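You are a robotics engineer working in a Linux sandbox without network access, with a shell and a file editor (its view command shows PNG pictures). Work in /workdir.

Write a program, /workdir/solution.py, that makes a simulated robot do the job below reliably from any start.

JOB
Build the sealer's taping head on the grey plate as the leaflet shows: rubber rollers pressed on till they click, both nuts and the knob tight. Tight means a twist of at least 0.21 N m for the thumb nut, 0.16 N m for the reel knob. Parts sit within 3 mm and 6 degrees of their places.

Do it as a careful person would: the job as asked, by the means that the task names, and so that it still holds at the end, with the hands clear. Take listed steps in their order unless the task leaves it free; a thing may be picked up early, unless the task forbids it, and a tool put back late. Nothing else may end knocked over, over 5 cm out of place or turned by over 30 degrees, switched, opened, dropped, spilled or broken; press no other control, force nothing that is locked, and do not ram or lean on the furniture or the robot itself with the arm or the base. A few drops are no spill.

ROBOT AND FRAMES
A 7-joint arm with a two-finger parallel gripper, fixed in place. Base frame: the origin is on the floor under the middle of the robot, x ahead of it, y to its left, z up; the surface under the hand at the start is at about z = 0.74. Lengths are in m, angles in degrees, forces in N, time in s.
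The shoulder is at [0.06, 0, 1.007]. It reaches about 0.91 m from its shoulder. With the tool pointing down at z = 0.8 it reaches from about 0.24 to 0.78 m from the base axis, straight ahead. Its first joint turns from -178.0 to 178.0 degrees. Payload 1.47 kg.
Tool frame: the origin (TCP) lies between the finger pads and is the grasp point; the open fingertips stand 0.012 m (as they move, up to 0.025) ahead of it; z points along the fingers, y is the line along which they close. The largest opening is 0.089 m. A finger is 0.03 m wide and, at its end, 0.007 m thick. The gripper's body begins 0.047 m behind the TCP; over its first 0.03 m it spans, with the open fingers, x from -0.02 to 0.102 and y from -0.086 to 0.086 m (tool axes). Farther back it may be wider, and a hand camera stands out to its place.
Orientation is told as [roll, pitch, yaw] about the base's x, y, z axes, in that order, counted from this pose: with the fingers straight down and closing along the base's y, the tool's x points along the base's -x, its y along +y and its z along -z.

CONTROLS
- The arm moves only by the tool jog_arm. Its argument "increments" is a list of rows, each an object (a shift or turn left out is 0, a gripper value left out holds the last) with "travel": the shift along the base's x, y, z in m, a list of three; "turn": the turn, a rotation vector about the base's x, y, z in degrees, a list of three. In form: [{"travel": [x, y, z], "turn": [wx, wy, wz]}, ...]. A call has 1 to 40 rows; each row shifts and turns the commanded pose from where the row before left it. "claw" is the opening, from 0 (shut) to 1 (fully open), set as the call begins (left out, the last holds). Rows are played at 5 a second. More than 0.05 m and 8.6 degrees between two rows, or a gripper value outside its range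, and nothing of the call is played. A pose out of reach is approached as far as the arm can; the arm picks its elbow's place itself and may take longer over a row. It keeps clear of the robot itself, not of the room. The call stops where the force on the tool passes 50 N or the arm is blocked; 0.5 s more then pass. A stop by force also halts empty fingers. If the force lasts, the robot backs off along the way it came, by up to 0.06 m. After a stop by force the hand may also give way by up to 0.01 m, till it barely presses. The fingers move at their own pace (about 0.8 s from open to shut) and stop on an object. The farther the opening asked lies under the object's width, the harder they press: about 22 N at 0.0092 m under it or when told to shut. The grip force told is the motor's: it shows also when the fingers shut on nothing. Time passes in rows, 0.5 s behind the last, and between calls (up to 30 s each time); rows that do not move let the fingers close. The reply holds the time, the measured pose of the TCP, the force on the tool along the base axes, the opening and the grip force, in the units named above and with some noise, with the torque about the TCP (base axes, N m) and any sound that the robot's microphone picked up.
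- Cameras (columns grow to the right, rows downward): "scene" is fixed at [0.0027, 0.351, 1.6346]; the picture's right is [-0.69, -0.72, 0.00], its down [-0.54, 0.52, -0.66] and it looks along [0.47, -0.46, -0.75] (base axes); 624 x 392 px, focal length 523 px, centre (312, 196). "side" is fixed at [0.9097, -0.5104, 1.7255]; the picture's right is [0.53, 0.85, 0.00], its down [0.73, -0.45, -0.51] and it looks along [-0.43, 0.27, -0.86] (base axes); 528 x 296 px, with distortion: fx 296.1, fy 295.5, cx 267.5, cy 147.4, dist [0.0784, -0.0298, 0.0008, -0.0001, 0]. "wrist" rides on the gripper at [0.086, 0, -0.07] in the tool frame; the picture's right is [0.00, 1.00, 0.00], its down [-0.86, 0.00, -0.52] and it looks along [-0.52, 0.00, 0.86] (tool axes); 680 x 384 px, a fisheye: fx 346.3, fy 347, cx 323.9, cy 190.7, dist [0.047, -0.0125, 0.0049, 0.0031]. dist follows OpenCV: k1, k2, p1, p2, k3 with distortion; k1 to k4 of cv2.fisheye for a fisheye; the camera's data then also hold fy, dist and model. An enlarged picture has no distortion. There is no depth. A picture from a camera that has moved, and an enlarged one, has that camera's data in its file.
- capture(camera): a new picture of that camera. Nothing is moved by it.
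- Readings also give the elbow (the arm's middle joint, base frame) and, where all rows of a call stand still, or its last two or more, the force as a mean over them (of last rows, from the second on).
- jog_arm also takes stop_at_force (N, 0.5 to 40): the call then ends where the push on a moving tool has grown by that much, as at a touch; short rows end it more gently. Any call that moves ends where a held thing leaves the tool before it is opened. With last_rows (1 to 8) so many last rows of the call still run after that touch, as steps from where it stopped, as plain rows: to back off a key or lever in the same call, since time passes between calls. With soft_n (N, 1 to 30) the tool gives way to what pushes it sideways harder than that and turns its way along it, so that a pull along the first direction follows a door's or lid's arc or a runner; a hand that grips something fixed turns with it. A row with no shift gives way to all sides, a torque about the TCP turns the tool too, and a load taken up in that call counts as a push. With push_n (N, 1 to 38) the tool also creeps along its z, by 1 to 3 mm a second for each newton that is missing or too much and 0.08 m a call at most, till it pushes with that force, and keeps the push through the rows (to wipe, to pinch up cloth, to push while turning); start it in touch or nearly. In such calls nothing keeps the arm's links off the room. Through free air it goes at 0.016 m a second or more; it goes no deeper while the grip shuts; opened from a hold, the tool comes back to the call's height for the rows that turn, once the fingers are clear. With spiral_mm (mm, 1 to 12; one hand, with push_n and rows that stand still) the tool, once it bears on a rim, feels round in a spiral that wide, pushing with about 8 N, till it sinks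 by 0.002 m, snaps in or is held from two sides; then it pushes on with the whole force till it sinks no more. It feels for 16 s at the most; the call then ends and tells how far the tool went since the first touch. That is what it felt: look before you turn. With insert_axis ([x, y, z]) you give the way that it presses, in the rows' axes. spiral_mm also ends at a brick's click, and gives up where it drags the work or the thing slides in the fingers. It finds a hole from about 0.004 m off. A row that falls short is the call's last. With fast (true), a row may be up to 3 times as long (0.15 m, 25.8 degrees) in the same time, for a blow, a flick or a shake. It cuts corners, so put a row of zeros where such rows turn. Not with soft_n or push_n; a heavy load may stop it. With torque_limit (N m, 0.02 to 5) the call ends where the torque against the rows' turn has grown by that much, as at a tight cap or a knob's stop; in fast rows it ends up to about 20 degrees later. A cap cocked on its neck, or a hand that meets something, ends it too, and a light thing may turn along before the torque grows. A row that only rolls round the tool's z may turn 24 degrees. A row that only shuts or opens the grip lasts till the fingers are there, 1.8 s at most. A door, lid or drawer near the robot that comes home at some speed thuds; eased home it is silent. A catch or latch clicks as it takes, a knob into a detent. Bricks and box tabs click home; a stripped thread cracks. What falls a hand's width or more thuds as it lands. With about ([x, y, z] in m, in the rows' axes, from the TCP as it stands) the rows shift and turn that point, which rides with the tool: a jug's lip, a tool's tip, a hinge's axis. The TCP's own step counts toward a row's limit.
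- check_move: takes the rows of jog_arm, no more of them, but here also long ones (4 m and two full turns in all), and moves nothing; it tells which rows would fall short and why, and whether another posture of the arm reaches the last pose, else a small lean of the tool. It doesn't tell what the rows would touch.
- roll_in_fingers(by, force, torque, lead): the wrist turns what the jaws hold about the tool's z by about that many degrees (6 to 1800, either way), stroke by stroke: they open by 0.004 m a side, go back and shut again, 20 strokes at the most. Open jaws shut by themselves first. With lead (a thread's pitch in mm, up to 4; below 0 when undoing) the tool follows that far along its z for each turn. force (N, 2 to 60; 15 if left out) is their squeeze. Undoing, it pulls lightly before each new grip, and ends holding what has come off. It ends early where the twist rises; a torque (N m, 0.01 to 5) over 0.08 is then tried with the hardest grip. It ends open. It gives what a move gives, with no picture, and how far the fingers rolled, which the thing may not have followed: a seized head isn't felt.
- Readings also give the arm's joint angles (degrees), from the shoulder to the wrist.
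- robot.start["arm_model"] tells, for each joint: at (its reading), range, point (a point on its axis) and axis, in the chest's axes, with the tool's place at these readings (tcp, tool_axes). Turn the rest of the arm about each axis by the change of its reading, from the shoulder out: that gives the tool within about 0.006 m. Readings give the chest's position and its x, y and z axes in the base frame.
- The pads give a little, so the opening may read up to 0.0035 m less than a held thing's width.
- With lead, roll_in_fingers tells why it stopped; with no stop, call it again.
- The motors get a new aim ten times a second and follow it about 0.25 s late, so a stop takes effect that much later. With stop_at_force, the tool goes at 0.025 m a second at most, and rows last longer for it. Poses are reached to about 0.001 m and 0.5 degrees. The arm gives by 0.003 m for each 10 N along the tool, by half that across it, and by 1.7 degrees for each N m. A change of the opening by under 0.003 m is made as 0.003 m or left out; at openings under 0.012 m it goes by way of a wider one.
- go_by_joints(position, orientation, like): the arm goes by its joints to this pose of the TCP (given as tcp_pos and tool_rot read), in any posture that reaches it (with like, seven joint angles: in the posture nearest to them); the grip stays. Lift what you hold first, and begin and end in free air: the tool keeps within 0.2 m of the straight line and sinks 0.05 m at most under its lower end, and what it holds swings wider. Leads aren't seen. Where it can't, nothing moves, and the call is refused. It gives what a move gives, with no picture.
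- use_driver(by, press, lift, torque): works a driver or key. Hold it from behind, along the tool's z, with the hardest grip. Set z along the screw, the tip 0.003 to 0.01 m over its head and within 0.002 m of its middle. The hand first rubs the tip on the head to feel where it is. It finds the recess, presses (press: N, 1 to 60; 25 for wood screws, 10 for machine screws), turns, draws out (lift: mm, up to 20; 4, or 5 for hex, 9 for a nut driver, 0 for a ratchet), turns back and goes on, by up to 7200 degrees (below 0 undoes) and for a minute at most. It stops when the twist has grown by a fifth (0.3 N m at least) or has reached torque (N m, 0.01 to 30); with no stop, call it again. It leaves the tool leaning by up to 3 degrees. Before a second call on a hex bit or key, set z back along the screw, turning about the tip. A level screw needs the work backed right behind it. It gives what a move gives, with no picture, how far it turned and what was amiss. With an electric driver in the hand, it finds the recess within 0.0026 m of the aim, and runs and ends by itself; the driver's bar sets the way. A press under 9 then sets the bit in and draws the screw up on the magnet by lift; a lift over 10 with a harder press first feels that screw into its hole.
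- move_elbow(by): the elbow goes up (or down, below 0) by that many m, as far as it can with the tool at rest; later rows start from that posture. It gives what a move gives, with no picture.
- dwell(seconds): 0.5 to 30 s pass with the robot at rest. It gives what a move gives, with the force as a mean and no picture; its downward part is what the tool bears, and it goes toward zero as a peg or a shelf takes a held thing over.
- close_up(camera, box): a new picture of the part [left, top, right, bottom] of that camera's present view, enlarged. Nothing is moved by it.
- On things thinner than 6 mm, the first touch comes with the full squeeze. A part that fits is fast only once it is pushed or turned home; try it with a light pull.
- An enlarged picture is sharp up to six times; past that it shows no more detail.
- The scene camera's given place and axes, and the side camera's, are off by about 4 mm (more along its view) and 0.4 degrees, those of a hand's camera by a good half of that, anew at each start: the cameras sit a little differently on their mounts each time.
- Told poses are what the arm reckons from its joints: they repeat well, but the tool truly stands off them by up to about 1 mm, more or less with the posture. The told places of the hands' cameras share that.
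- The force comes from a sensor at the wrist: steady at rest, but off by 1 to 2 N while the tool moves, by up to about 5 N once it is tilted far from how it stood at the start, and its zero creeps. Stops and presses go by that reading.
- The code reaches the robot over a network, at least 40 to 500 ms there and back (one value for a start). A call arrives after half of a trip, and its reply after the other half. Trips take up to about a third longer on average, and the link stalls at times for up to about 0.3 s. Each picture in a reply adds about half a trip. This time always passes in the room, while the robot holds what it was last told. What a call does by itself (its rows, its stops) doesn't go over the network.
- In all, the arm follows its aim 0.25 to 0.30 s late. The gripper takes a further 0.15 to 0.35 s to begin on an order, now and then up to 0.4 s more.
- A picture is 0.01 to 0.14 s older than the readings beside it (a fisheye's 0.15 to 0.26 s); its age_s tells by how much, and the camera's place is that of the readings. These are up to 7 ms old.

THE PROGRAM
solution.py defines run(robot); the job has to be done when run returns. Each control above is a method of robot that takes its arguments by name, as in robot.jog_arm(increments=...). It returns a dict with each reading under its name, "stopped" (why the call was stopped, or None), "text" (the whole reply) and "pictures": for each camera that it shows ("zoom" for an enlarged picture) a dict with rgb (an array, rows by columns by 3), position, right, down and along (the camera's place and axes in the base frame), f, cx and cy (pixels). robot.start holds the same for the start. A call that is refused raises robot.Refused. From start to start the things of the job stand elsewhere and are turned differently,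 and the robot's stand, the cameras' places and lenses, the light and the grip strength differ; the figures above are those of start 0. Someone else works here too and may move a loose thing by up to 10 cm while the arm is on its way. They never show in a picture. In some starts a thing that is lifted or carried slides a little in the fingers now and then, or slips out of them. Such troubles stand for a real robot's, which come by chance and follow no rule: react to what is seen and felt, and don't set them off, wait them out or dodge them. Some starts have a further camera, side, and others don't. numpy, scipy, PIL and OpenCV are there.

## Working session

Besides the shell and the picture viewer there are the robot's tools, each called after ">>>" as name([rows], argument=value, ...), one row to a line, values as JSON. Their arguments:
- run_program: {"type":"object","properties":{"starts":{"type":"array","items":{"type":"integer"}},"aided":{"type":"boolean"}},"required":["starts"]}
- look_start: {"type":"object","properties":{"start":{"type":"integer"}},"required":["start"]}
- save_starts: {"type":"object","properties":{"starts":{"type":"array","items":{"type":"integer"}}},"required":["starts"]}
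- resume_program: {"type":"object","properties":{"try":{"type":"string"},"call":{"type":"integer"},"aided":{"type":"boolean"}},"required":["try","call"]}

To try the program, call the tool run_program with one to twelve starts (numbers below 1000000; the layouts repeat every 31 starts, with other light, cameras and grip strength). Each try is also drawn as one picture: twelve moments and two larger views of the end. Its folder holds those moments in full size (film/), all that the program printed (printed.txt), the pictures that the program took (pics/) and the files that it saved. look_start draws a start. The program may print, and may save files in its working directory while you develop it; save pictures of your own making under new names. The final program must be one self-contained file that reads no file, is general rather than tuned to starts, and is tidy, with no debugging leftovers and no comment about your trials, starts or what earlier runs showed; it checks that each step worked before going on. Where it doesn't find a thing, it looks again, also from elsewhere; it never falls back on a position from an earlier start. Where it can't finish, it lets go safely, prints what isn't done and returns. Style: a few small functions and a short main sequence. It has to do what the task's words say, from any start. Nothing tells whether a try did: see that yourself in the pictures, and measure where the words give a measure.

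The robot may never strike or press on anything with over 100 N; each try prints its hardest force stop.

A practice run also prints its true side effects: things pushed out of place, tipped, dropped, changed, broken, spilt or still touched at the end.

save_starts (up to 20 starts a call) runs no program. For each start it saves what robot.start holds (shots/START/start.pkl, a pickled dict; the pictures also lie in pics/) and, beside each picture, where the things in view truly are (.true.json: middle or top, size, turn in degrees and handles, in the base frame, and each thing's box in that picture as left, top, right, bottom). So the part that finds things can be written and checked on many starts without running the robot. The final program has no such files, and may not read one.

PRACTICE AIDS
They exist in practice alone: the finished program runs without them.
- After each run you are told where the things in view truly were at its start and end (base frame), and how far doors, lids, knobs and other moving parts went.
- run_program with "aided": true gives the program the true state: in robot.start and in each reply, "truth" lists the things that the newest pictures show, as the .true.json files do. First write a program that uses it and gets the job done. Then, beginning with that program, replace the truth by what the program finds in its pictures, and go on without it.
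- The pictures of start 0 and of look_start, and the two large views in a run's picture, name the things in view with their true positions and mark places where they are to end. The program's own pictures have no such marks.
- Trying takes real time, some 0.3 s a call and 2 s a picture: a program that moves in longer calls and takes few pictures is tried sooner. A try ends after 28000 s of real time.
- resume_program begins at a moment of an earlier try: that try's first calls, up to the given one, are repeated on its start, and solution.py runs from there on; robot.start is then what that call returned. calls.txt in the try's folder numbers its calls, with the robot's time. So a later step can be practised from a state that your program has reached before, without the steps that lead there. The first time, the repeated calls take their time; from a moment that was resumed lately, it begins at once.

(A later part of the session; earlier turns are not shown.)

```bash
cd /workdir; cat v_core.py v_parts.py v_fit.py
```

```text
"""Builds the carton sealer's taping head.

The hand camera surveys the table, and shape models are fitted to the edges in its pictures. Each part is then
taken, measured in the fingers, brought over its pin and let down by touch, in the order of the leaflet.
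"""
import re
from collections import namedtuple
from functools import cache, lru_cache
from itertools import cycle, product

import cv2
import numpy as np
from scipy.spatial import cKDTree
from scipy.spatial.transform import Rotation


# ---------------------------------------------------------------- shapes and poses

MM = 0.001
Solid = namedtuple('Solid', 'kind x y a b z0 z1')


def cyl(x, y, radius, z0, z1, kind='cyl'):
    return Solid(kind, *(MM * np.array([x, y, radius, radius, z0, z1])))


def hole(x, y, radius, z0, z1):
    return cyl(x, y, radius, z0, z1, 'hole')


def box(x0, x1, y0, y1, z0, z1):
    return Solid('box', *(MM * np.array([(x0 + x1) / 2, (y0 + y1) / 2, abs(x1 - x0) / 2, abs(y1 - y0) / 2, z0, z1])))


def pose(shift=(0, 0, 0), turn=(0, 0, 0)):
    """A 4x4 pose from a shift (m) and a rotation vector (degrees)."""
    T = np.eye(4)
    T[:3, :3] = Rotation.from_rotvec(np.array(turn, float), degrees=True).as_matrix()
    T[:3, 3] = shift
    return T


inv = np.linalg.inv


def apply(T, points):
    return np.asarray(points) @ T[:3, :3].T + T[:3, 3]


def raised(T, height):
    return pose((0, 0, height)) @ T


def rotation_of(T):
    return Rotation.from_matrix(T[:3, :3]).as_rotvec(degrees=True)


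def apart(T, other):
    """How far two poses differ (m); a degree counts as a millimetre."""
    return max(np.linalg.norm((T - other)[:3, 3]), np.linalg.norm(rotation_of(T @ inv(other))) * MM)


def hidden(points, eye, solids, margin=-0.3 * MM):
    """Which points have one of the solids between them and the eye."""
    ray = eye - points + 1e-9
    result = np.zeros(len(points), bool)
    for s in solids:
        if s.kind == 'hole':
            continue
        start = points - [s.x, s.y, (s.z0 + s.z1) / 2]
        half = np.array([s.a, s.b, (s.z1 - s.z0) / 2]) + margin
        ends = np.array([(-half - start) / ray, (half - start) / ray])
        enter, leave = ends.min(0).max(1), ends.max(0).min(1)
        if s.kind == 'cyl':
            speed = (ray[:, :2] ** 2).sum(1)
            middle = -(start[:, :2] * ray[:, :2]).sum(1) / speed
            square = middle ** 2 - ((start[:, :2] ** 2).sum(1) - half[0] ** 2) / speed
            chord = np.sqrt(np.maximum(square, 0))
            enter, leave = np.maximum(enter, middle - chord), np.minimum(leave, middle + chord)
        result |= np.maximum(enter, 0) < np.minimum(leave, 1)
    return result


def line(a, b, step):
    a, b = np.array(a), np.array(b)
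    length = np.linalg.norm(b - a)
    t = np.linspace(0, 1, int(length / step + 0.437) + 2)[1:-1, None]
    return np.hstack([a + t * (b - a), 0 * t + (b - a) / length])


def circle(s, z, step):
    t = np.linspace(0, 2 * np.pi, max(12, int(2 * np.pi * s.a / step)), endpoint=False)
    return np.column_stack([s.x + s.a * np.cos(t), s.y + s.a * np.sin(t), z + 0 * t, -np.sin(t), np.cos(t), 0 * t])


def all_edges(solids, eye, step):
    found = []
    for s in solids:
        if s.kind == 'box':
            corners = [(s.x + i * s.a, s.y + j * s.b) for i, j in ((-1, -1), (1, -1), (1, 1), (-1, 1))]
            for a, b in zip(corners, corners[1:] + corners[:1]):
                found += [line((*a, z), (*b, z), step) for z in (s.z0, s.z1)]
                found.append(line((*a, s.z0), (*a, s.z1), step))
            continue
        found += [circle(s, z, step / 2 if s.kind == 'hole' else step) for z in (s.z0, s.z1)]
        distance = np.hypot(eye[0] - s.x, eye[1] - s.y)
        if s.kind == 'cyl' and distance > 1.5 * s.a:
            for side in (-1, 1):
                t = np.arctan2(eye[1] - s.y, eye[0] - s.x) + side * np.arccos(s.a / distance)
                rim = (s.x + s.a * np.cos(t), s.y + s.a * np.sin(t))
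                found.append(line((*rim, s.z0), (*rim, s.z1), step))
    return np.vstack(found)


def edges(solids, eye, step):
    """Points and tangents of the edges and outlines that the eye sees, in the solids' own frame."""
    found = all_edges(solids, eye, step)
    found = found[~hidden(found[:, :3], eye, solids)]
    return found[:, :3], found[:, 3:]


def fill(solids, step):
    """A grid of points inside the solids and outside their holes."""
    blocks = []
    for s in solids:
        if s.kind != 'hole':
            spans = ((s.x - s.a, s.x + s.a), (s.y - s.b, s.y + s.b), (s.z0, s.z1))
            grid = np.stack(np.meshgrid(*(np.linspace(a, b, int((b - a) / step) + 2) for a, b in spans)), -1).reshape(-1, 3)
            blocks.append(grid if s.kind == 'box' else grid[np.hypot(*(grid[:, :2] - [s.x, s.y]).T) < s.a + step / 4])
    points = np.vstack(blocks)
    for s in solids:
        if s.kind == 'hole':
            points = points[np.hypot(*(points[:, :2] - [s.x, s.y]).T) > s.a]
    return points


# ---------------------------------------------------------------- the parts (sizes in mm)

def tube(radius, height, bore=4.55):
    """Its chamfers make a tube look a little smaller than it is."""
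    return [cyl(0, 0, radius - 0.07, 0.5, height - 0.4), hole(0, 0, bore, 0.4, height - 0.4)]


def swing_arm(length):
    return tube(9.05, 56) + [box(-10.9, length + 10.9, -10.9, 10.9, 0.4, 7.3), hole(length / 2, 0, 4, 0, 7.3),
                             cyl(length, 0, 3.92, 7.3, 58.9)]


def screw_cap(radius, height, boss_radius, boss_height):
    return [cyl(0, 0, radius, boss_height, height), cyl(0, 0, boss_radius, 0, boss_height), hole(0, 0, 4.77, 0, height)]


DECK = 12
ROW = [(-147.65 + 34 * k, 45) for k in range(6)]
SPINDLE = (105.3, 15)
SHAPES = {
    'plate': [box(-164.9, 164.9, -79.9, 79.9, 3.2, 10.8), cyl(*SPINDLE, 4.95, DECK, 75), cyl(*SPINDLE, 3.92, 75, 85.5)]
    + [cyl(*at, 3.92, DECK, 67 if 0 < k < 5 else 86.5) for k, at in enumerate(ROW)]
    + [cyl(*at, 2.92, DECK, 25) for at in ((-120.9, -0.4), (-4.2, 8.8))]
    + [cyl(x, -30, 2.92, DECK, 35) for x in (-72.7, -54.7)],
    'long arm': swing_arm(92),
    'short arm': swing_arm(74),
    'knurled roller': tube(10.9, 55, 4.7),
    'guide roller': tube(9.5, 55),
    'spacer': tube(8.05, 57.8),
    'cover': [box(-98.8, 98.8, -19.85, 19.85, 0.4, 4.8), box(-49.6, 49.6, 17.15, 19.85, 4.8, 15.8),
              box(-49.6, 49.6, -19.85, -17.15, 4.8, 15.8), hole(-85, 0, 4.75, 0, 4.8), hole(85, 0, 4.75, 0, 4.8)],
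    'nut': screw_cap(13.75, 14.7, 8, 4.7),
    'red roller': tube(17, 50) + [hole(0, 0, 8.7, 0.4, 49.6)],
    'black roller': tube(17, 50) + [hole(0, 0, 8.7, 0.4, 49.6)],
    'brush': [box(-16.9, 16.9, -9, 9, 0.2, 47.7), box(-13, 13, -25, -9, 4, 45),
              hole(-9, 0, 3.9, 0.2, 47.7), hole(9, 0, 3.9, 0.2, 47.7)],
    'hub': tube(11.1, 64, 5.55) + [cyl(0, 0, 45.9, 0.4, 2.7), box(-36.8, 36.8, -1.9, 1.9, 2.7, 44),
                                   box(-1.9, 1.9, -36.8, 36.8, 2.7, 44)],
    'tape': tube(53.9, 48, 37.9),
    'knob': screw_cap(19.95, 19.7, 9.5, 7),
    'peg board': [box(-103.5, 103.5, -61.5, 61.5, 0.5, 7.5)] + [cyl(x, y, 3, 7.5, 22) for x in (-76.5, 0, 76.5) for y in (-35.5, 35.5)],
    'leaflet': [box(51, 135, 61, 77, 0, 0.1), cyl(165, 56, 22, 0, 0.1), box(49.5, 191, 16, 84, -0.1, 0), box(-210, 210, 4, 310, -1, 0)],
}


@cache
def cloud(kind):
    """Points that fill a part."""
    return fill(SHAPES[kind], (4 if kind in ('plate', 'leaflet', 'peg board', 'tape') else 2.5) * MM)


# ---------------------------------------------------------------- fitting shapes to pictures

def finger_reach(opening):
    """How far the fingertips stand ahead of the TCP at this opening."""
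    return float(np.interp(opening, [0, 0.02, 0.04, 0.06, 0.075, 0.089], [0.025, 0.0248, 0.0234, 0.0202, 0.0166, 0.012]))


def finger_solids(opening):
    """The fingers and their links in the tool frame."""
    gap, tip = opening / 2 / MM, finger_reach(opening) / MM
    steps = [(15.5, 0, 7, -40, 0), (11, 0, 14, -40, -17), (16, 1, 25, -60, -36), (16, 10, 42, -75, -48)]
    return [box(-wide, wide, side * (gap + inner), side * (gap + outer), tip + back, tip + front)
            for wide, inner, outer, back, front in steps for side in (-1, 1)]


class View:
    """A picture of the hand camera, with the pose of the tool that carried it."""

    def __init__(self, picture, tool, opening):
        self.data, self.tool, self.fingers = picture, tool, finger_solids(opening)

    def smoothed(self):
        return cv2.GaussianBlur(self.data['rgb'].astype(np.float32), (0, 0), 0.8)

    @lru_cache(4)
    def slopes(self):
        return np.dstack([cv2.Scharr(self.smoothed(), -1, *d, scale=1 / 32) for d in ((1, 0), (0, 1))])

    def eye(self, mount):
        return (self.tool @ mount)[:3, 3]

    def pixels(self, mount, points):
        return project(self.data, apply(inv(self.tool @ mount), points))

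    def inside(self, pixels):
        return ((pixels > 2) & (pixels < np.array(self.data['rgb'].shape[1::-1]) - 3)).all(-1)

    def sees(self, mount, points, margin=MM):
        """Which points are in the picture and not behind the fingers."""
        behind = hidden(apply(inv(self.tool), points), mount[:3, 3], self.fingers, margin)
        return self.inside(self.pixels(mount, points)) & ~behind


def project(data, points):
    """Pixels of points given in the camera frame."""
    depth, off_axis = np.maximum(points[..., 2], 1e-3), np.hypot(points[..., 0], points[..., 1]) + 1e-9
    scale = 1 / depth
    if data.get('model') == 'fisheye':
        angle = np.arctan2(off_axis, depth)
        scale = angle * np.polyval([*data['dist'][::-1], 1], angle ** 2) / off_axis
    return points[..., :2] * scale[..., None] * [data['f'], data.get('fy', data['f'])] + [data['cx'], data['cy']]


def sample(image, pixels):
    pixels = pixels.astype(np.float32)
    return np.dstack([cv2.remap(image[..., i:i + 3], pixels, None, cv2.INTER_LINEAR)
                      for i in range(0, image.shape[2], 3)])


Matches = namedtuple('Matches', 'points normals pixels weights metres')


def match_edges(view, mount, solids, place, reach, others=()):
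    """For the model's visible edge points, the best picture edge within reach along each normal."""
    to_camera = inv(view.tool @ mount) @ place
    eye = inv(to_camera)[:3, 3]
    points, tangents = edges(solids, eye, 1.5 * MM)
    pixels = project(view.data, apply(to_camera, points))
    keep = view.sees(mount, apply(place, points), 0.7 * MM)
    for other in others:
        to_other = inv(other.pose) @ place
        keep &= ~hidden(apply(to_other, points), apply(to_other, eye), SHAPES[other.kind], MM)
    if not keep.any():
        return None
    points, pixels = points[keep], pixels[keep]
    along = project(view.data, apply(to_camera, points + 1e-4 * tangents[keep])) - pixels
    along /= np.linalg.norm(along, axis=1, keepdims=True) + 1e-9
    normals = along[:, ::-1] * [1, -1]
    metres = np.linalg.norm(points - eye, axis=1) / view.data['f']
    span = max(reach / np.median(metres), 2)
    offsets = np.arange(-int(span) - 1, int(span) + 2)
    track = pixels[:, None] + offsets[:, None] * normals[:, None]
    slopes = sum(sample(view.slopes(), track + k * along[:, None]) for k in (-2, 0, 2)) / 3
    across, sideways = (np.linalg.norm(slopes[..., :3] * d[:, :1, None] + slopes[..., 3:] * d[:, 1:, None], axis=2)
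                        for d in (normals, along))
    middle = across[:, 1:-1]
    peaks = (middle >= across[:, :-2]) & (middle > across[:, 2:]) & view.inside(track[:, 1:-1])
    strength = np.maximum(across - 2.5 * sideways - 1, 0)[:, 1:-1] * peaks
    best = (np.sqrt(strength) * np.exp(-(offsets[1:-1] / span) ** 2)).argmax(1)
    rows = np.arange(len(points))
    a, b, c = (across[rows, best + k] for k in range(3))
    shift = offsets[best + 1] + np.clip((a - c) / (2 * (a + c - 2 * b) - 1e-6), -0.5, 0.5)
    weights = strength[rows, best] / (strength[rows, best] + 6)
    return Matches(points, normals, pixels + shift[:, None] * normals, weights, metres)


def misses(view, mount, place, found):
    """How far (m) each matched edge lies from the model's."""
    pixels = project(view.data, apply(inv(view.tool @ mount) @ place, found.points))
    return ((pixels - found.pixels) * found.normals).sum(1) * found.metres


def nudged(T, change):
    """A pose shifted (mm), and perhaps turned (degrees), in its own frame."""
    return T @ pose(np.multiply(change[:3], MM), change[3:] if len(change) > 3 else UPRIGHT)


def fit(views, mount, thing, spread, reaches, others=(), pivot=None, mount_spread=None):
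    """Bring a model onto the edges in the views; spread is how far (mm, degrees) each freedom may be off.

    Returns its pose, the camera mount, and the share of its visible edges that the pictures bear out.
    """
    spread = np.array([*spread, *(mount_spread or [])], float)
    x, share, solids, place = np.zeros(len(spread)), 0, SHAPES[thing.kind], thing.pose
    pivot = place if pivot is None else pivot

    def unpack(x):
        return nudged(pivot, x[:6]) @ inv(pivot) @ place, nudged(mount, x[6:]) if mount_spread else mount

    def residuals(x, pairs):
        return np.concatenate([misses(view, *unpack(x)[::-1], found) for view, found in pairs]) / MM

    for reach in reaches:
        pairs = [(view, match_edges(view, unpack(x)[1], solids, unpack(x)[0], reach * MM, others)) for view in views]
        pairs = [pair for pair in pairs if pair[1]]
        if not pairs:
            return place, mount, 0
        error, strength = residuals(x, pairs), np.concatenate([found.weights for _, found in pairs])
        slope = np.transpose([residuals(x + 0.01 * unit, pairs) - error for unit in np.eye(len(x))]) / 0.01
        step = 0 * x
        for _ in range(8):
            weight = 10 * strength / (1 + ((error + slope @ step) / (reach / 3)) ** 2) ** 2
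            step = -np.linalg.solve(slope.T @ (slope * weight[:, None]) + np.diag(spread ** -2),
                                    slope.T @ (weight * error) + x / spread ** 2)
        x = x + step
        share = np.mean((strength > 0.2) & (abs(error + slope @ step) < reaches[-1] / 2))
    return *unpack(x), share
```

```bash
cd /workdir; cat v_find.py v_search.py m_arm.py
```

```text
# ---------------------------------------------------------------- finding things

TABLE = 0.74
CELL, RUNG, RUNGS = 2 * MM, 4 * MM, 23


def tones(rgb, white):
    """Brightness and two colour ratios (logarithmic), against the picture's light background."""
    logs = np.log(rgb + 12)
    tone = np.dstack([logs.mean(2), logs[..., 0] - logs[..., 1], logs[..., 2] - logs[..., 1]])
    return tone - np.float32([np.percentile(tone[::6, ::6, 0], 78), *white])


class Layers:
    """Maps from above at a ladder of heights: the edges that the views agree on, and the colours."""

    def __init__(self, views, mount, white=(0, 0), rungs=RUNGS):
        self.views, self.mount = views, mount
        eyes = np.array([view.eye(mount) for view in views])
        side = 8 * int((eyes[:, 2].max() - TABLE) * 2.2 / CELL / 8)
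        self.corner = eyes[:, :2].min(0) - side * CELL / 2
        starts = np.round((eyes[:, :2] - eyes[:, :2].min(0)) / CELL).astype(int)
        self.shape = tuple(starts.max(0) + side)
        self.edges, self.tones = np.zeros((rungs, *self.shape), np.complex64), np.zeros((rungs, *self.shape, 3), np.float16)
        images, coarse = [tones(view.smoothed(), white) for view in views], np.mgrid[3.5:side:8, 3.5:side:8].transpose(1, 2, 0)
        for rung in range(rungs):
            total = np.zeros((*self.shape, 6), np.float32)
            for view, image, (i, j) in zip(views, images, starts):
                points = np.insert(self.corner + (coarse + (i, j)) * CELL, 2, TABLE + rung * RUNG, axis=2)
                total[i:i + side, j:j + side] += self.from_above(view, image, points, side)
            if rung == 0:
                self.seen = total[..., 5] > 0.25
            total /= total[..., 5:] + 0.02
            self.edges[rung], self.tones[rung] = total[..., 0] + 1j * total[..., 1], total[..., 2:5]

    def from_above(self, view, image, points, side):
        """One view laid onto a level: doubled edge direction, tones and one, each times the view's weight there."""
        eye, pixels = view.eye(self.mount), view.pixels(self.mount, points)
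        weight = view.sees(self.mount, points.reshape(-1, 3), 4 * MM).reshape(points.shape[:2])
        weight = cv2.erode(weight.astype(np.float32), None) * ((eye[2] - points[..., 2]) / np.linalg.norm(points - eye, axis=2)) ** 4
        flat = sample(image, cv2.resize(pixels, (side, side)))
        dx, dy = (cv2.Scharr(flat, -1, *d, scale=1 / 32) for d in ((0, 1), (1, 0)))
        xx, yy, xy = (cv2.transform(term, np.ones((1, 3))) for term in (dx * dx, dy * dy, dx * dy))
        norm = xx + yy + 0.03 ** 2
        return np.dstack([(yy - xx) / norm, -2 * xy / norm, flat, np.ones_like(xx)]) * cv2.resize(weight.astype(np.float32), (side, side))[..., None]

    def offsets(self, points, yaw):
        """Where in the flattened maps these points lie, turned by yaw and seen from a cell at their foot."""
        i, j, rung = np.round(apply(pose(turn=(0, 0, yaw)), points) / [CELL, CELL, RUNG]).astype(int).T
        return (np.clip(rung, 0, RUNGS - 1) * self.shape[0] + i) * self.shape[1] + j

    def places(self, cells):
        rung, i, j = np.unravel_index(cells, self.edges.shape)
        return np.column_stack([self.corner[0] + i * CELL, self.corner[1] + j * CELL, TABLE + rung * RUNG])


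class Table:
    """The tabletop, found by its long straight edges: its pose, its colour, and the wall at its right end."""

    SIZE = np.array([0.7, 1.2])

    def __init__(self, layers):
        cells = np.flatnonzero(layers.seen)
        spots, edges, found = layers.places(cells), layers.edges.take(cells), []
        for yaw in np.arange(-70, 70, 0.5):
            (front, x), (ends, y) = (self.sides(spots, edges, np.radians(yaw + 90 * k), self.SIZE[k], *span)
                                     for k, span in enumerate(((0.4, 0.9), (-0.5, 0.3))))
            found.append((front + ends, yaw, x, y))
        _, yaw, x, y = max(found)
        self.pose = pose(turn=(0, 0, yaw)) @ pose((x, y, TABLE))
        self.white = np.median(layers.tones.reshape(-1, 3)[cells[self.margin(spots) > 0], 1:].astype(float), axis=0)
        self.wall = apply(self.pose, fill([box(-500, 400, -625, -615, 0, 500)], 0.02))

    @staticmethod
    def sides(spots, edges, angle, apart, low, high):
        """The strength of the best two lines across this direction and so far apart, and their middle."""
        along, middles = spots[:, :2] @ [np.cos(angle), np.sin(angle)], np.arange(low, high, 2 * CELL)
        lines, bounds = np.histogram(along, np.arange(-1.5, 1.5, 2 * CELL), weights=-(edges * np.exp(-2j * angle)).real)
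        strength = sum(np.interp(middles + side * apart / 2, bounds[1:] - CELL, lines) for side in (-1, 1))
        return strength.max(), middles[strength.argmax()]

    def margin(self, points):
        """How far inside the edges the points lie."""
        return (self.SIZE / 2 - abs(apply(inv(self.pose), points)[..., :2])).min(-1)


TONES = {'plate': (-.73, -.07, .11), 'cover': (-.25, .09, -.55), 'leaflet': (-.55, .1, -.54), 'peg board': (-.2, -.07, .1),
         'tape': (-.29, .2, -.37), 'hub': (-.6, -.68, .12), 'long arm': (-.42, -.33, .31), 'short arm': (.07, -.01, .04),
         'red roller': (-.62, .84, 0), 'black roller': (-1.08, -.01, .07), 'brush': (-.38, .47, -.55),
         'knob': (-.97, -.02, .09), 'nut': (-.62, .17, -.62), 'knurled roller': (-.5, .13, -.44),
         'guide roller': (-.48, -.48, -.23), 'spacer': (-.2, -.01, .03)}
POLISHED = (.15, -.01, .05)
TUBES = ('knurled roller', 'guide roller', 'spacer', 'red roller', 'black roller')
ROUND = TUBES + ('tape', 'nut', 'knob')
DECKS = {'plate': DECK * MM, 'peg board': 8 * MM}
UPRIGHT, LYING, OVERTURNED = (0, 0, 0), (0, 90, 0), (180, 0, 0)
RESTS = {'leaflet': [(60, 0, 0)], 'brush': [UPRIGHT, (-90, 0, 0), (90, 0, 0), LYING]}
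RESTS |= dict.fromkeys(('red roller', 'black roller'), [LYING, UPRIGHT])
RESTS |= dict.fromkeys(('knurled roller', 'guide roller', 'spacer', 'tape'), [UPRIGHT, LYING])
RESTS |= dict.fromkeys(('long arm', 'short arm'), [UPRIGHT, (92, 0, 0), (-92, 0, 0)])
RESTS |= dict.fromkeys(('nut', 'knob'), [UPRIGHT, LYING, OVERTURNED])


def bottom(kind, place):
    return apply(place, cloud(kind))[:, 2].min()


def resting(kind, turn):
    """A part turned so, with the middle of its first solid over the origin and its lowest point at zero."""
    T, first = pose(turn=turn), SHAPES[kind][0]
    middle = apply(T, (first.x, first.y, (first.z0 + first.z1) / 2))
    lowest = bottom(kind, T) if any(turn) and kind != 'leaflet' else 0
    return pose((-middle[0], -middle[1], -lowest)) @ T


def some(rows, count):
    return rows[np.random.default_rng(0).permutation(len(rows))[:count]]


def marks(solids, rest):
    """What shows of a resting part from above: rows of edge points with tangents, face points, and points around it."""
    eye = apply(inv(rest), (0, 0, 1))
    points, tangents = edges(solids, eye, CELL)
    rims = np.hstack([apply(rest, points), tangents @ rest[:3, :3].T])
    faces = fill(solids[:1] + [s for s in solids if s.kind == 'hole'], CELL)
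    faces = apply(rest, faces[~hidden(faces + 1.5 * MM * rest[2, :3], eye, solids, 0.2 * MM)])
    around = apply(rest, edges(solids[:1], eye, CELL)[0])
    around[:, :2] += 6 * MM * np.sign(around[:, :2])
    return rims[(abs(rims[:, 5]) < 0.9) & (rims[:, 2] < RUNGS * RUNG)], faces, around


class Template:
    """A part that rests in a given way, to be tried at cells of the layers."""

    def __init__(self, layers, kind, rest):
        self.polished = kind == 'spacer' and abs(rest[2, 2]) < 0.5
        self.layers, self.tone = layers, np.float32(POLISHED if self.polished else TONES[kind])
        self.grey = abs(self.tone[1:]).max() < 0.15
        self.leeway = np.float32((0.35 if self.grey else 0.8, *np.hypot((0.14, 0.18), 0.35 * self.tone[1:])))
        self.rims, self.faces, self.around = marks(SHAPES[kind], rest)
        self.streaks = np.hstack([self.faces, 0 * self.faces + rest[:3, 2]])

    def outline(self, cells, rims, yaw=0):
        headings = np.exp(-2j * (np.arctan2(rims[:, 4], rims[:, 3]) + np.radians(yaw))).astype(np.complex64)
        return sum((self.layers.edges.take(cells + offset, mode='clip') * heading).real
                   for offset, heading in zip(self.layers.offsets(rims[:, :3], yaw), headings)) / len(rims)

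    def tones(self, cells, points, yaw):
        return (self.layers.tones.reshape(-1, 3).take(cells + offset, 0, mode='clip') for offset in self.layers.offsets(points, yaw))

    def colour(self, cells, points, yaw=0):
        return sum((1 + (((tone - self.tone) / self.leeway) ** 2).sum(-1)) ** -2
                   for tone in self.tones(cells, points, yaw)) / len(points)

    def score(self, cells, yaw, count):
        faces, around = some(self.faces, count // 5), some(self.around, count // 5)
        inside, outside = (np.mean([tone[:, 0] for tone in self.tones(cells, points, yaw)], 0) for points in (faces, around))
        too_faint = np.clip((0.6 * self.tone[0] - inside + outside) * np.sign(self.tone[0]), 0, 0.4) * self.grey
        gleam = self.outline(cells, some(self.streaks, count // 3), yaw) - 0.3 if self.polished else 0
        return self.outline(cells, some(self.rims, count), yaw) + np.minimum(self.colour(cells, faces, yaw), 0.5) - too_faint + gleam


def best(cells, scores, count):
    return cells[np.argpartition(-scores, min(count, len(scores) - 1))[:count]]


def guesses(layers, kind, rest, cells, count=6):
    """The likeliest poses of a part that rests in this way, with their scores."""
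    first, upright, template = SHAPES[kind][0], abs(rest[2, 2]) > 0.99, Template(layers, kind, rest)
    rims, faces = template.rims, template.faces
    core = some(faces[np.hypot(*faces[:, :2].T).argsort()[:60]], 8)
    cells = cells[np.max([template.colour(cells, core, yaw) for yaw in (0, 60, 120)], 0) > 0.12]
    if upright and first.kind == 'cyl':
        cells = best(cells, template.outline(cells, some(rims[abs((rims[:, :2] * rims[:, 3:5]).sum(1)) < 1e-6], 30)), 3000)
    step = max(np.degrees(1.5 * CELL / np.hypot(*rims[:, :2].T).max()), 1.5)
    found, result = [], []
    for yaw in [0] if upright and kind in ROUND else np.arange(0, 180 if kind in TUBES else 360, step):
        kept = best(cells, template.outline(cells, some(rims, 10), yaw), 4000)
        kept = best(kept, template.score(kept, yaw, 30), 150)
        found.append(np.column_stack([template.score(kept, yaw, 150), layers.places(kept), 0 * kept + yaw]))
    found = np.vstack(found)
    while len(found) and len(result) < count:
        score, x, y, z, yaw = found[found[:, 0].argmax()]
        result.append((score, pose((x, y, z), (0, 0, yaw)) @ rest))
        found = found[np.hypot(*(found[:, 1:3] - (x, y)).T) > 15 * MM]
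    return result


class Thing:
    """Something on the table. It is sure once its way of resting is known; shunned are the grasps that failed on it."""

    def __init__(self, kind, place):
        self.kind, self.pose, self.sure, self.fitted, self.shunned = kind, place, False, False, []

    @property
    def points(self):
        return apply(self.pose, cloud(self.kind))

    @property
    def middle(self):
        return apply(self.pose, cloud(self.kind).mean(0))

    @property
    def outline(self):
        return some(self.points, 300)

    def is_like(self, other):
        turn = rotation_of(other.pose @ inv(self.pose))
        return other.kind == self.kind and apart(pose(other.middle - self.middle, turn), pose()) < 0.012

    def hides(self, points, eye, solids=slice(None)):
        return hidden(apply(inv(self.pose), points), apply(inv(self.pose), eye), SHAPES[self.kind][solids])


def settle(thing, views, mount, others, reaches, loose=0.03):
    """Fit a resting thing to the views, its height and tilt only so loosely; returns the share borne out, and the result."""
    place, _, share = fit(views, mount, thing, (4, 4, 0.6 * loose, 2 * loose, 2 * loose, 4), reaches, others, pose(thing.middle))
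    return share, Thing(thing.kind, place)


def top(pairs):
    return max(pairs, key=lambda pair: pair[0])


def round_about(kind, place, step):
    """A thing at this place and at the eight next to it."""
    return [Thing(kind, pose((x, y, 0)) @ place) for x, y in product((-step, 0, step), repeat=2)]


def in_sight(thing, views, mount, others):
    """How much of a thing the views would show, that is neither inside nor behind the others."""
    points = some(thing.points, 100)
    return 1 - np.mean([np.any([other.hides(points, view.eye(mount)) for other in others], 0) for view in views])


def enough(kind):
    """The share of a part's edges that a close look must bear out; fluted rims and bristles fit their shapes less well."""
    return {'nut': 0.33, 'knob': 0.33, 'brush': 0.45}.get(kind, 0.55)


def mistaken_for(kind):
    """The turns that leave a part looking much the same, though it isn't."""
    solids = SHAPES[kind]
    if kind in ('long arm', 'short arm'):
        return [pose((solids[-1].x, 0, 0), (0, 0, 180))]
    return [pose((0, 0, solids[0].z0 + solids[0].z1), OVERTURNED)] * (kind in ('nut', 'knob'))


def floor_under(thing, others):
    """The height of the table, or of a plate under the thing's middle, whichever is nearer to its lowest point."""
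    under = [other.kind for other in others if other.hides([thing.middle - (0, 0, 0.2)], thing.middle, slice(1))[0]]
    return min((TABLE + DECKS.get(kind, 0) for kind in under + ['table']), key=lambda z: abs(z - bottom(thing.kind, thing.pose)))


def at_rest(thing, others):
    """The thing's pose, set level and stood on its floor where it is nearly so."""
    up, middle = thing.pose[2, :3], thing.middle
    ups = [pose(turn=turn)[2, :3] for turn in RESTS.get(thing.kind, [UPRIGHT])]
    ups += [up * (1, 1, 0) / (np.hypot(*up[:2]) + 1e-9)] * (thing.kind in ROUND)
    turn = np.degrees(np.cross(thing.pose[:3, :3] @ max(ups, key=up.dot), (0, 0, 1)))
    level = pose(middle, turn) @ pose(-middle) @ thing.pose
    place = level if abs(apply(level, cloud(thing.kind)) - thing.points)[:, 2].max() < 3 * MM else thing.pose
    height = bottom(thing.kind, place) - floor_under(thing, others)
    return raised(place, -height) if height < 4 * MM else place


def free_cells(layers, table, known):
    """The cells where a part may rest: on the table, or on or against something flat."""
    ground = np.zeros(layers.shape, np.uint8)
    for thing in known:
        points = thing.points - [*layers.corner, TABLE]
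        i, j, rung = np.round(points / [CELL, CELL, RUNG]).astype(int).T
        inside = (i >= 0) & (j >= 0) & (i < ground.shape[0]) & (j < ground.shape[1])
        np.maximum.at(ground, (i[inside], j[inside]), np.clip(rung[inside], 0, 2 if thing.kind == 'peg board' else 9))
    ground = cv2.dilate(ground, None, iterations=2)
    free = np.flatnonzero((ground < 4) & layers.seen)
    free = free[table.margin(layers.places(free)) > 0.012]
    nearby = cv2.dilate(ground * (ground < 4), None, iterations=8)
    return np.unique([free + ground.size * level.take(free).astype(int) for level in (ground, nearby)])


def nearest(views, mount, thing):
    return sorted(views, key=lambda view: np.linalg.norm(view.eye(mount) - thing.middle))


def looks_the_same(thing, mount, now, earlier):
    """Whether two sets of views show the same colours at a thing's place."""
    views, points = [nearest(views, mount, thing)[0] for views in (now, earlier)], some(thing.points, 200)[None]
    new, old = (sample(tones(view.smoothed(), (0, 0)), view.pixels(mount, points)) for view in views)
    return np.median(np.linalg.norm(new - old, axis=2)) < 0.11


def locate(layers, table, kind, known):
    """The places where the layers may show a part of this kind beside the known things, the best first, with their scores."""
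    turns, cells, found = RESTS.get(kind, [UPRIGHT]), free_cells(layers, table, known), []
    for turn in turns:
        for score, place in guesses(layers, kind, resting(kind, turn), cells):
            views = nearest(layers.views, layers.mount, Thing(kind, place))[:3]
            share, thing = settle(Thing(kind, place), views, layers.mount, known, (4, 3, 2, 1.5), 1 if any(turn) else 0.03)
            thing.sure = not any(turn)
            unusual = sum((turn != turns[0], bottom(kind, place) > TABLE + 10 * MM))
            found.append((score + 1.5 * share + in_sight(thing, views, layers.mount, known) - 1 - 0.2 * unusual, thing))
    return sorted(found, key=lambda pair: -pair[0])


# ---------------------------------------------------------------- the arm

WIDEST = 0.089
DOWN = pose(turn=(0, 180, 0))


def frame(axes, origin):
    T = pose(origin)
    T[:3, :3] = Rotation.from_matrix(np.transpose(axes)).as_matrix()
    return T


class Arm:
    """Kinematics, for the posture with the elbow up and in the upright plane through the wrist."""

    def __init__(self, start):
        model, chest = start['arm_model'], frame(start['chest axes'], start['chest position'])
        self.points, self.axes = apply(chest, model['point']), np.array(model['axis']) @ chest[:3, :3].T
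        self.at, (low, high) = np.array(model['at']), np.transpose(model['range'])
        self.low, self.high = low + [15, 15, 0, 33, 55, 25, 7], high - [15, 15, 0, 5, 55, 15, 7]
        self.tool, self.shoulder = chest @ frame(model['tool_axes'], model['tcp']), self.points[0]
        self.column = fill([cyl(*self.shoulder[:2] / MM, 100, TABLE / MM, self.shoulder[2] / MM + 60)], 0.02)

    def forward(self, joints):
        """The tool's pose, and a point and the direction of each joint's axis."""
        T, points, axes = np.eye(4), [], []
        for turn, point, axis in zip(Rotation.from_rotvec(self.axes * (joints - self.at)[:, None], degrees=True).as_matrix(),
                                     self.points, self.axes):
            points.append(apply(T, point))
            axes.append(T[:3, :3] @ axis)
            T[:3, 3] += T[:3, :3] @ (point - turn @ point)
            T[:3, :3] = T[:3, :3] @ turn
        return T @ self.tool, np.array(points), np.array(axes)

    def bearing(self, point):
        return np.degrees(np.arctan2(point[1] - self.shoulder[1], point[0] - self.shoulder[0]))

    def solve(self, goal):
        """Joint angles for a tool pose, or None if it is not within comfortable reach."""
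        bearing = self.bearing(apply(goal, (0, 0, -0.25)))
        spin = bearing - np.degrees(np.arctan2(-goal[0, 1], goal[1, 1])) + 180
        for bend in (55, -25):
            joints = self.converge(np.array([bearing, 25, 0, 80, 0, bend, spin], float), goal)
            if joints is not None and ((joints > self.low) & (joints < self.high)).all():
                return joints
        return None

    def converge(self, joints, goal):
        used = [0, 1, 3, 4, 5, 6]
        for _ in range(15):
            T, points, axes = self.forward(joints)
            error = np.append(goal[:3, 3] - T[:3, 3], np.radians(rotation_of(goal @ inv(T))))
            if abs(error).max() < 1e-3:
                return (joints + 180) % 360 - 180
            jacobian = np.hstack([np.cross(axes, T[:3, 3] - points), axes]).T
            change = np.degrees(np.linalg.lstsq(jacobian[:, used], error, rcond=1e-3)[0])
            joints[used] += change / max(1, abs(change).max() / 25)
        return None


class Trouble(Exception):
    """A step that did not work out."""


class Hand:
    """The gripper and the hand camera, commanded by absolute poses."""

    def __init__(self, robot):
        self.robot, self.reading, self.arm = robot, robot.start, Arm(robot.start)
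        self.lens = robot.start['pictures']['wrist']
        self.told_mount = self.mount = inv(self.pose) @ frame([self.lens[k] for k in ('right', 'down', 'along')], self.lens['position'])
        self.aim, self.sounds = self.pose, ''

    @property
    def pose(self):
        turn = Rotation.from_euler('xyz', self.reading['tool_rot'], degrees=True)
        return pose(self.reading['tcp_pos'], turn.as_rotvec(degrees=True)) @ DOWN

    @property
    def opening(self):
        return self.reading['gripper_width']

    @property
    def joints(self):
        return np.array(self.reading['joint angles'])

    def do(self, control, aim=None, **arguments):
        """Call a control; returns why it stopped early, or None."""
        try:
            self.reading = getattr(self.robot, control)(**arguments)
        except self.robot.Refused as why:
            raise Trouble(f'{control} was refused: {why}')
        self.aim = self.pose if aim is None or self.reading['stopped'] or apart(aim, self.pose) > 3 * MM else aim
        self.sounds += str(self.reading.get('heard') or '')
        return self.reading['stopped']

    def move(self, goal, stride=0.03, **options):
        """Go in a straight line."""
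        shift, turn = goal[:3, 3] - self.aim[:3, 3], rotation_of(goal @ inv(self.aim))
        count = min(int(max(np.linalg.norm(shift) / stride, np.linalg.norm(turn) / 7)) + 1, 39)
        rows = [{'travel': (shift / count).tolist(), 'turn': (turn / count).tolist()}] * count + [{}]
        return self.do('jog_arm', goal, increments=rows, **options)

    def reach(self, goal, **options):
        """Go in a straight line, and get there."""
        for _ in range(3):
            stopped = self.move(goal, **options)
            if stopped:
                raise Trouble(stopped)
            if apart(goal, self.pose) <= 3 * MM:
                return
        raise Trouble('the arm fell short')

    def fly(self, goal, joints, halvings=3):
        """Go by the joints, through free air; a way that is refused in one piece is gone in two."""
        angles = Rotation.from_matrix((goal @ DOWN)[:3, :3]).as_euler('xyz', degrees=True)
        try:
            stopped = self.do('go_by_joints', goal, position=goal[:3, 3].tolist(), orientation=angles.tolist(), like=joints.tolist())
        except Trouble:
            if not halvings:
                return self.reach(goal)
            halfway = (self.joints + joints) / 2
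            self.fly(self.arm.forward(halfway)[0], halfway, halvings - 1)
            return self.fly(goal, joints, halvings - 1)
        if stopped:
            raise Trouble(stopped)

    def grip(self, opening):
        self.do('jog_arm', self.aim, increments=[{}] * 6, claw=float(np.clip(opening / WIDEST, 0, 1)))

    def look(self):
        return View(self.robot.capture(camera='wrist')['pictures']['wrist'], self.pose, self.opening)

    def look_closely(self, points):
        """An enlarged picture of the part of the view that holds the points."""
        pixels = project(self.lens, apply(inv(self.pose @ self.mount), points))
        size = np.array(self.lens['rgb'].shape[1::-1])
        half = np.clip(np.ptp(pixels, axis=0).max() / 2 + 25, 70, size.min() / 2)
        middle = np.clip((pixels.min(0) + pixels.max(0)) / 2, half, size - half)
        region = [int(edge) for edge in (*(middle - half), *(middle + half))]
        return View(self.robot.close_up(camera='wrist', box=region)['pictures']['zoom'], self.pose, self.opening)
```

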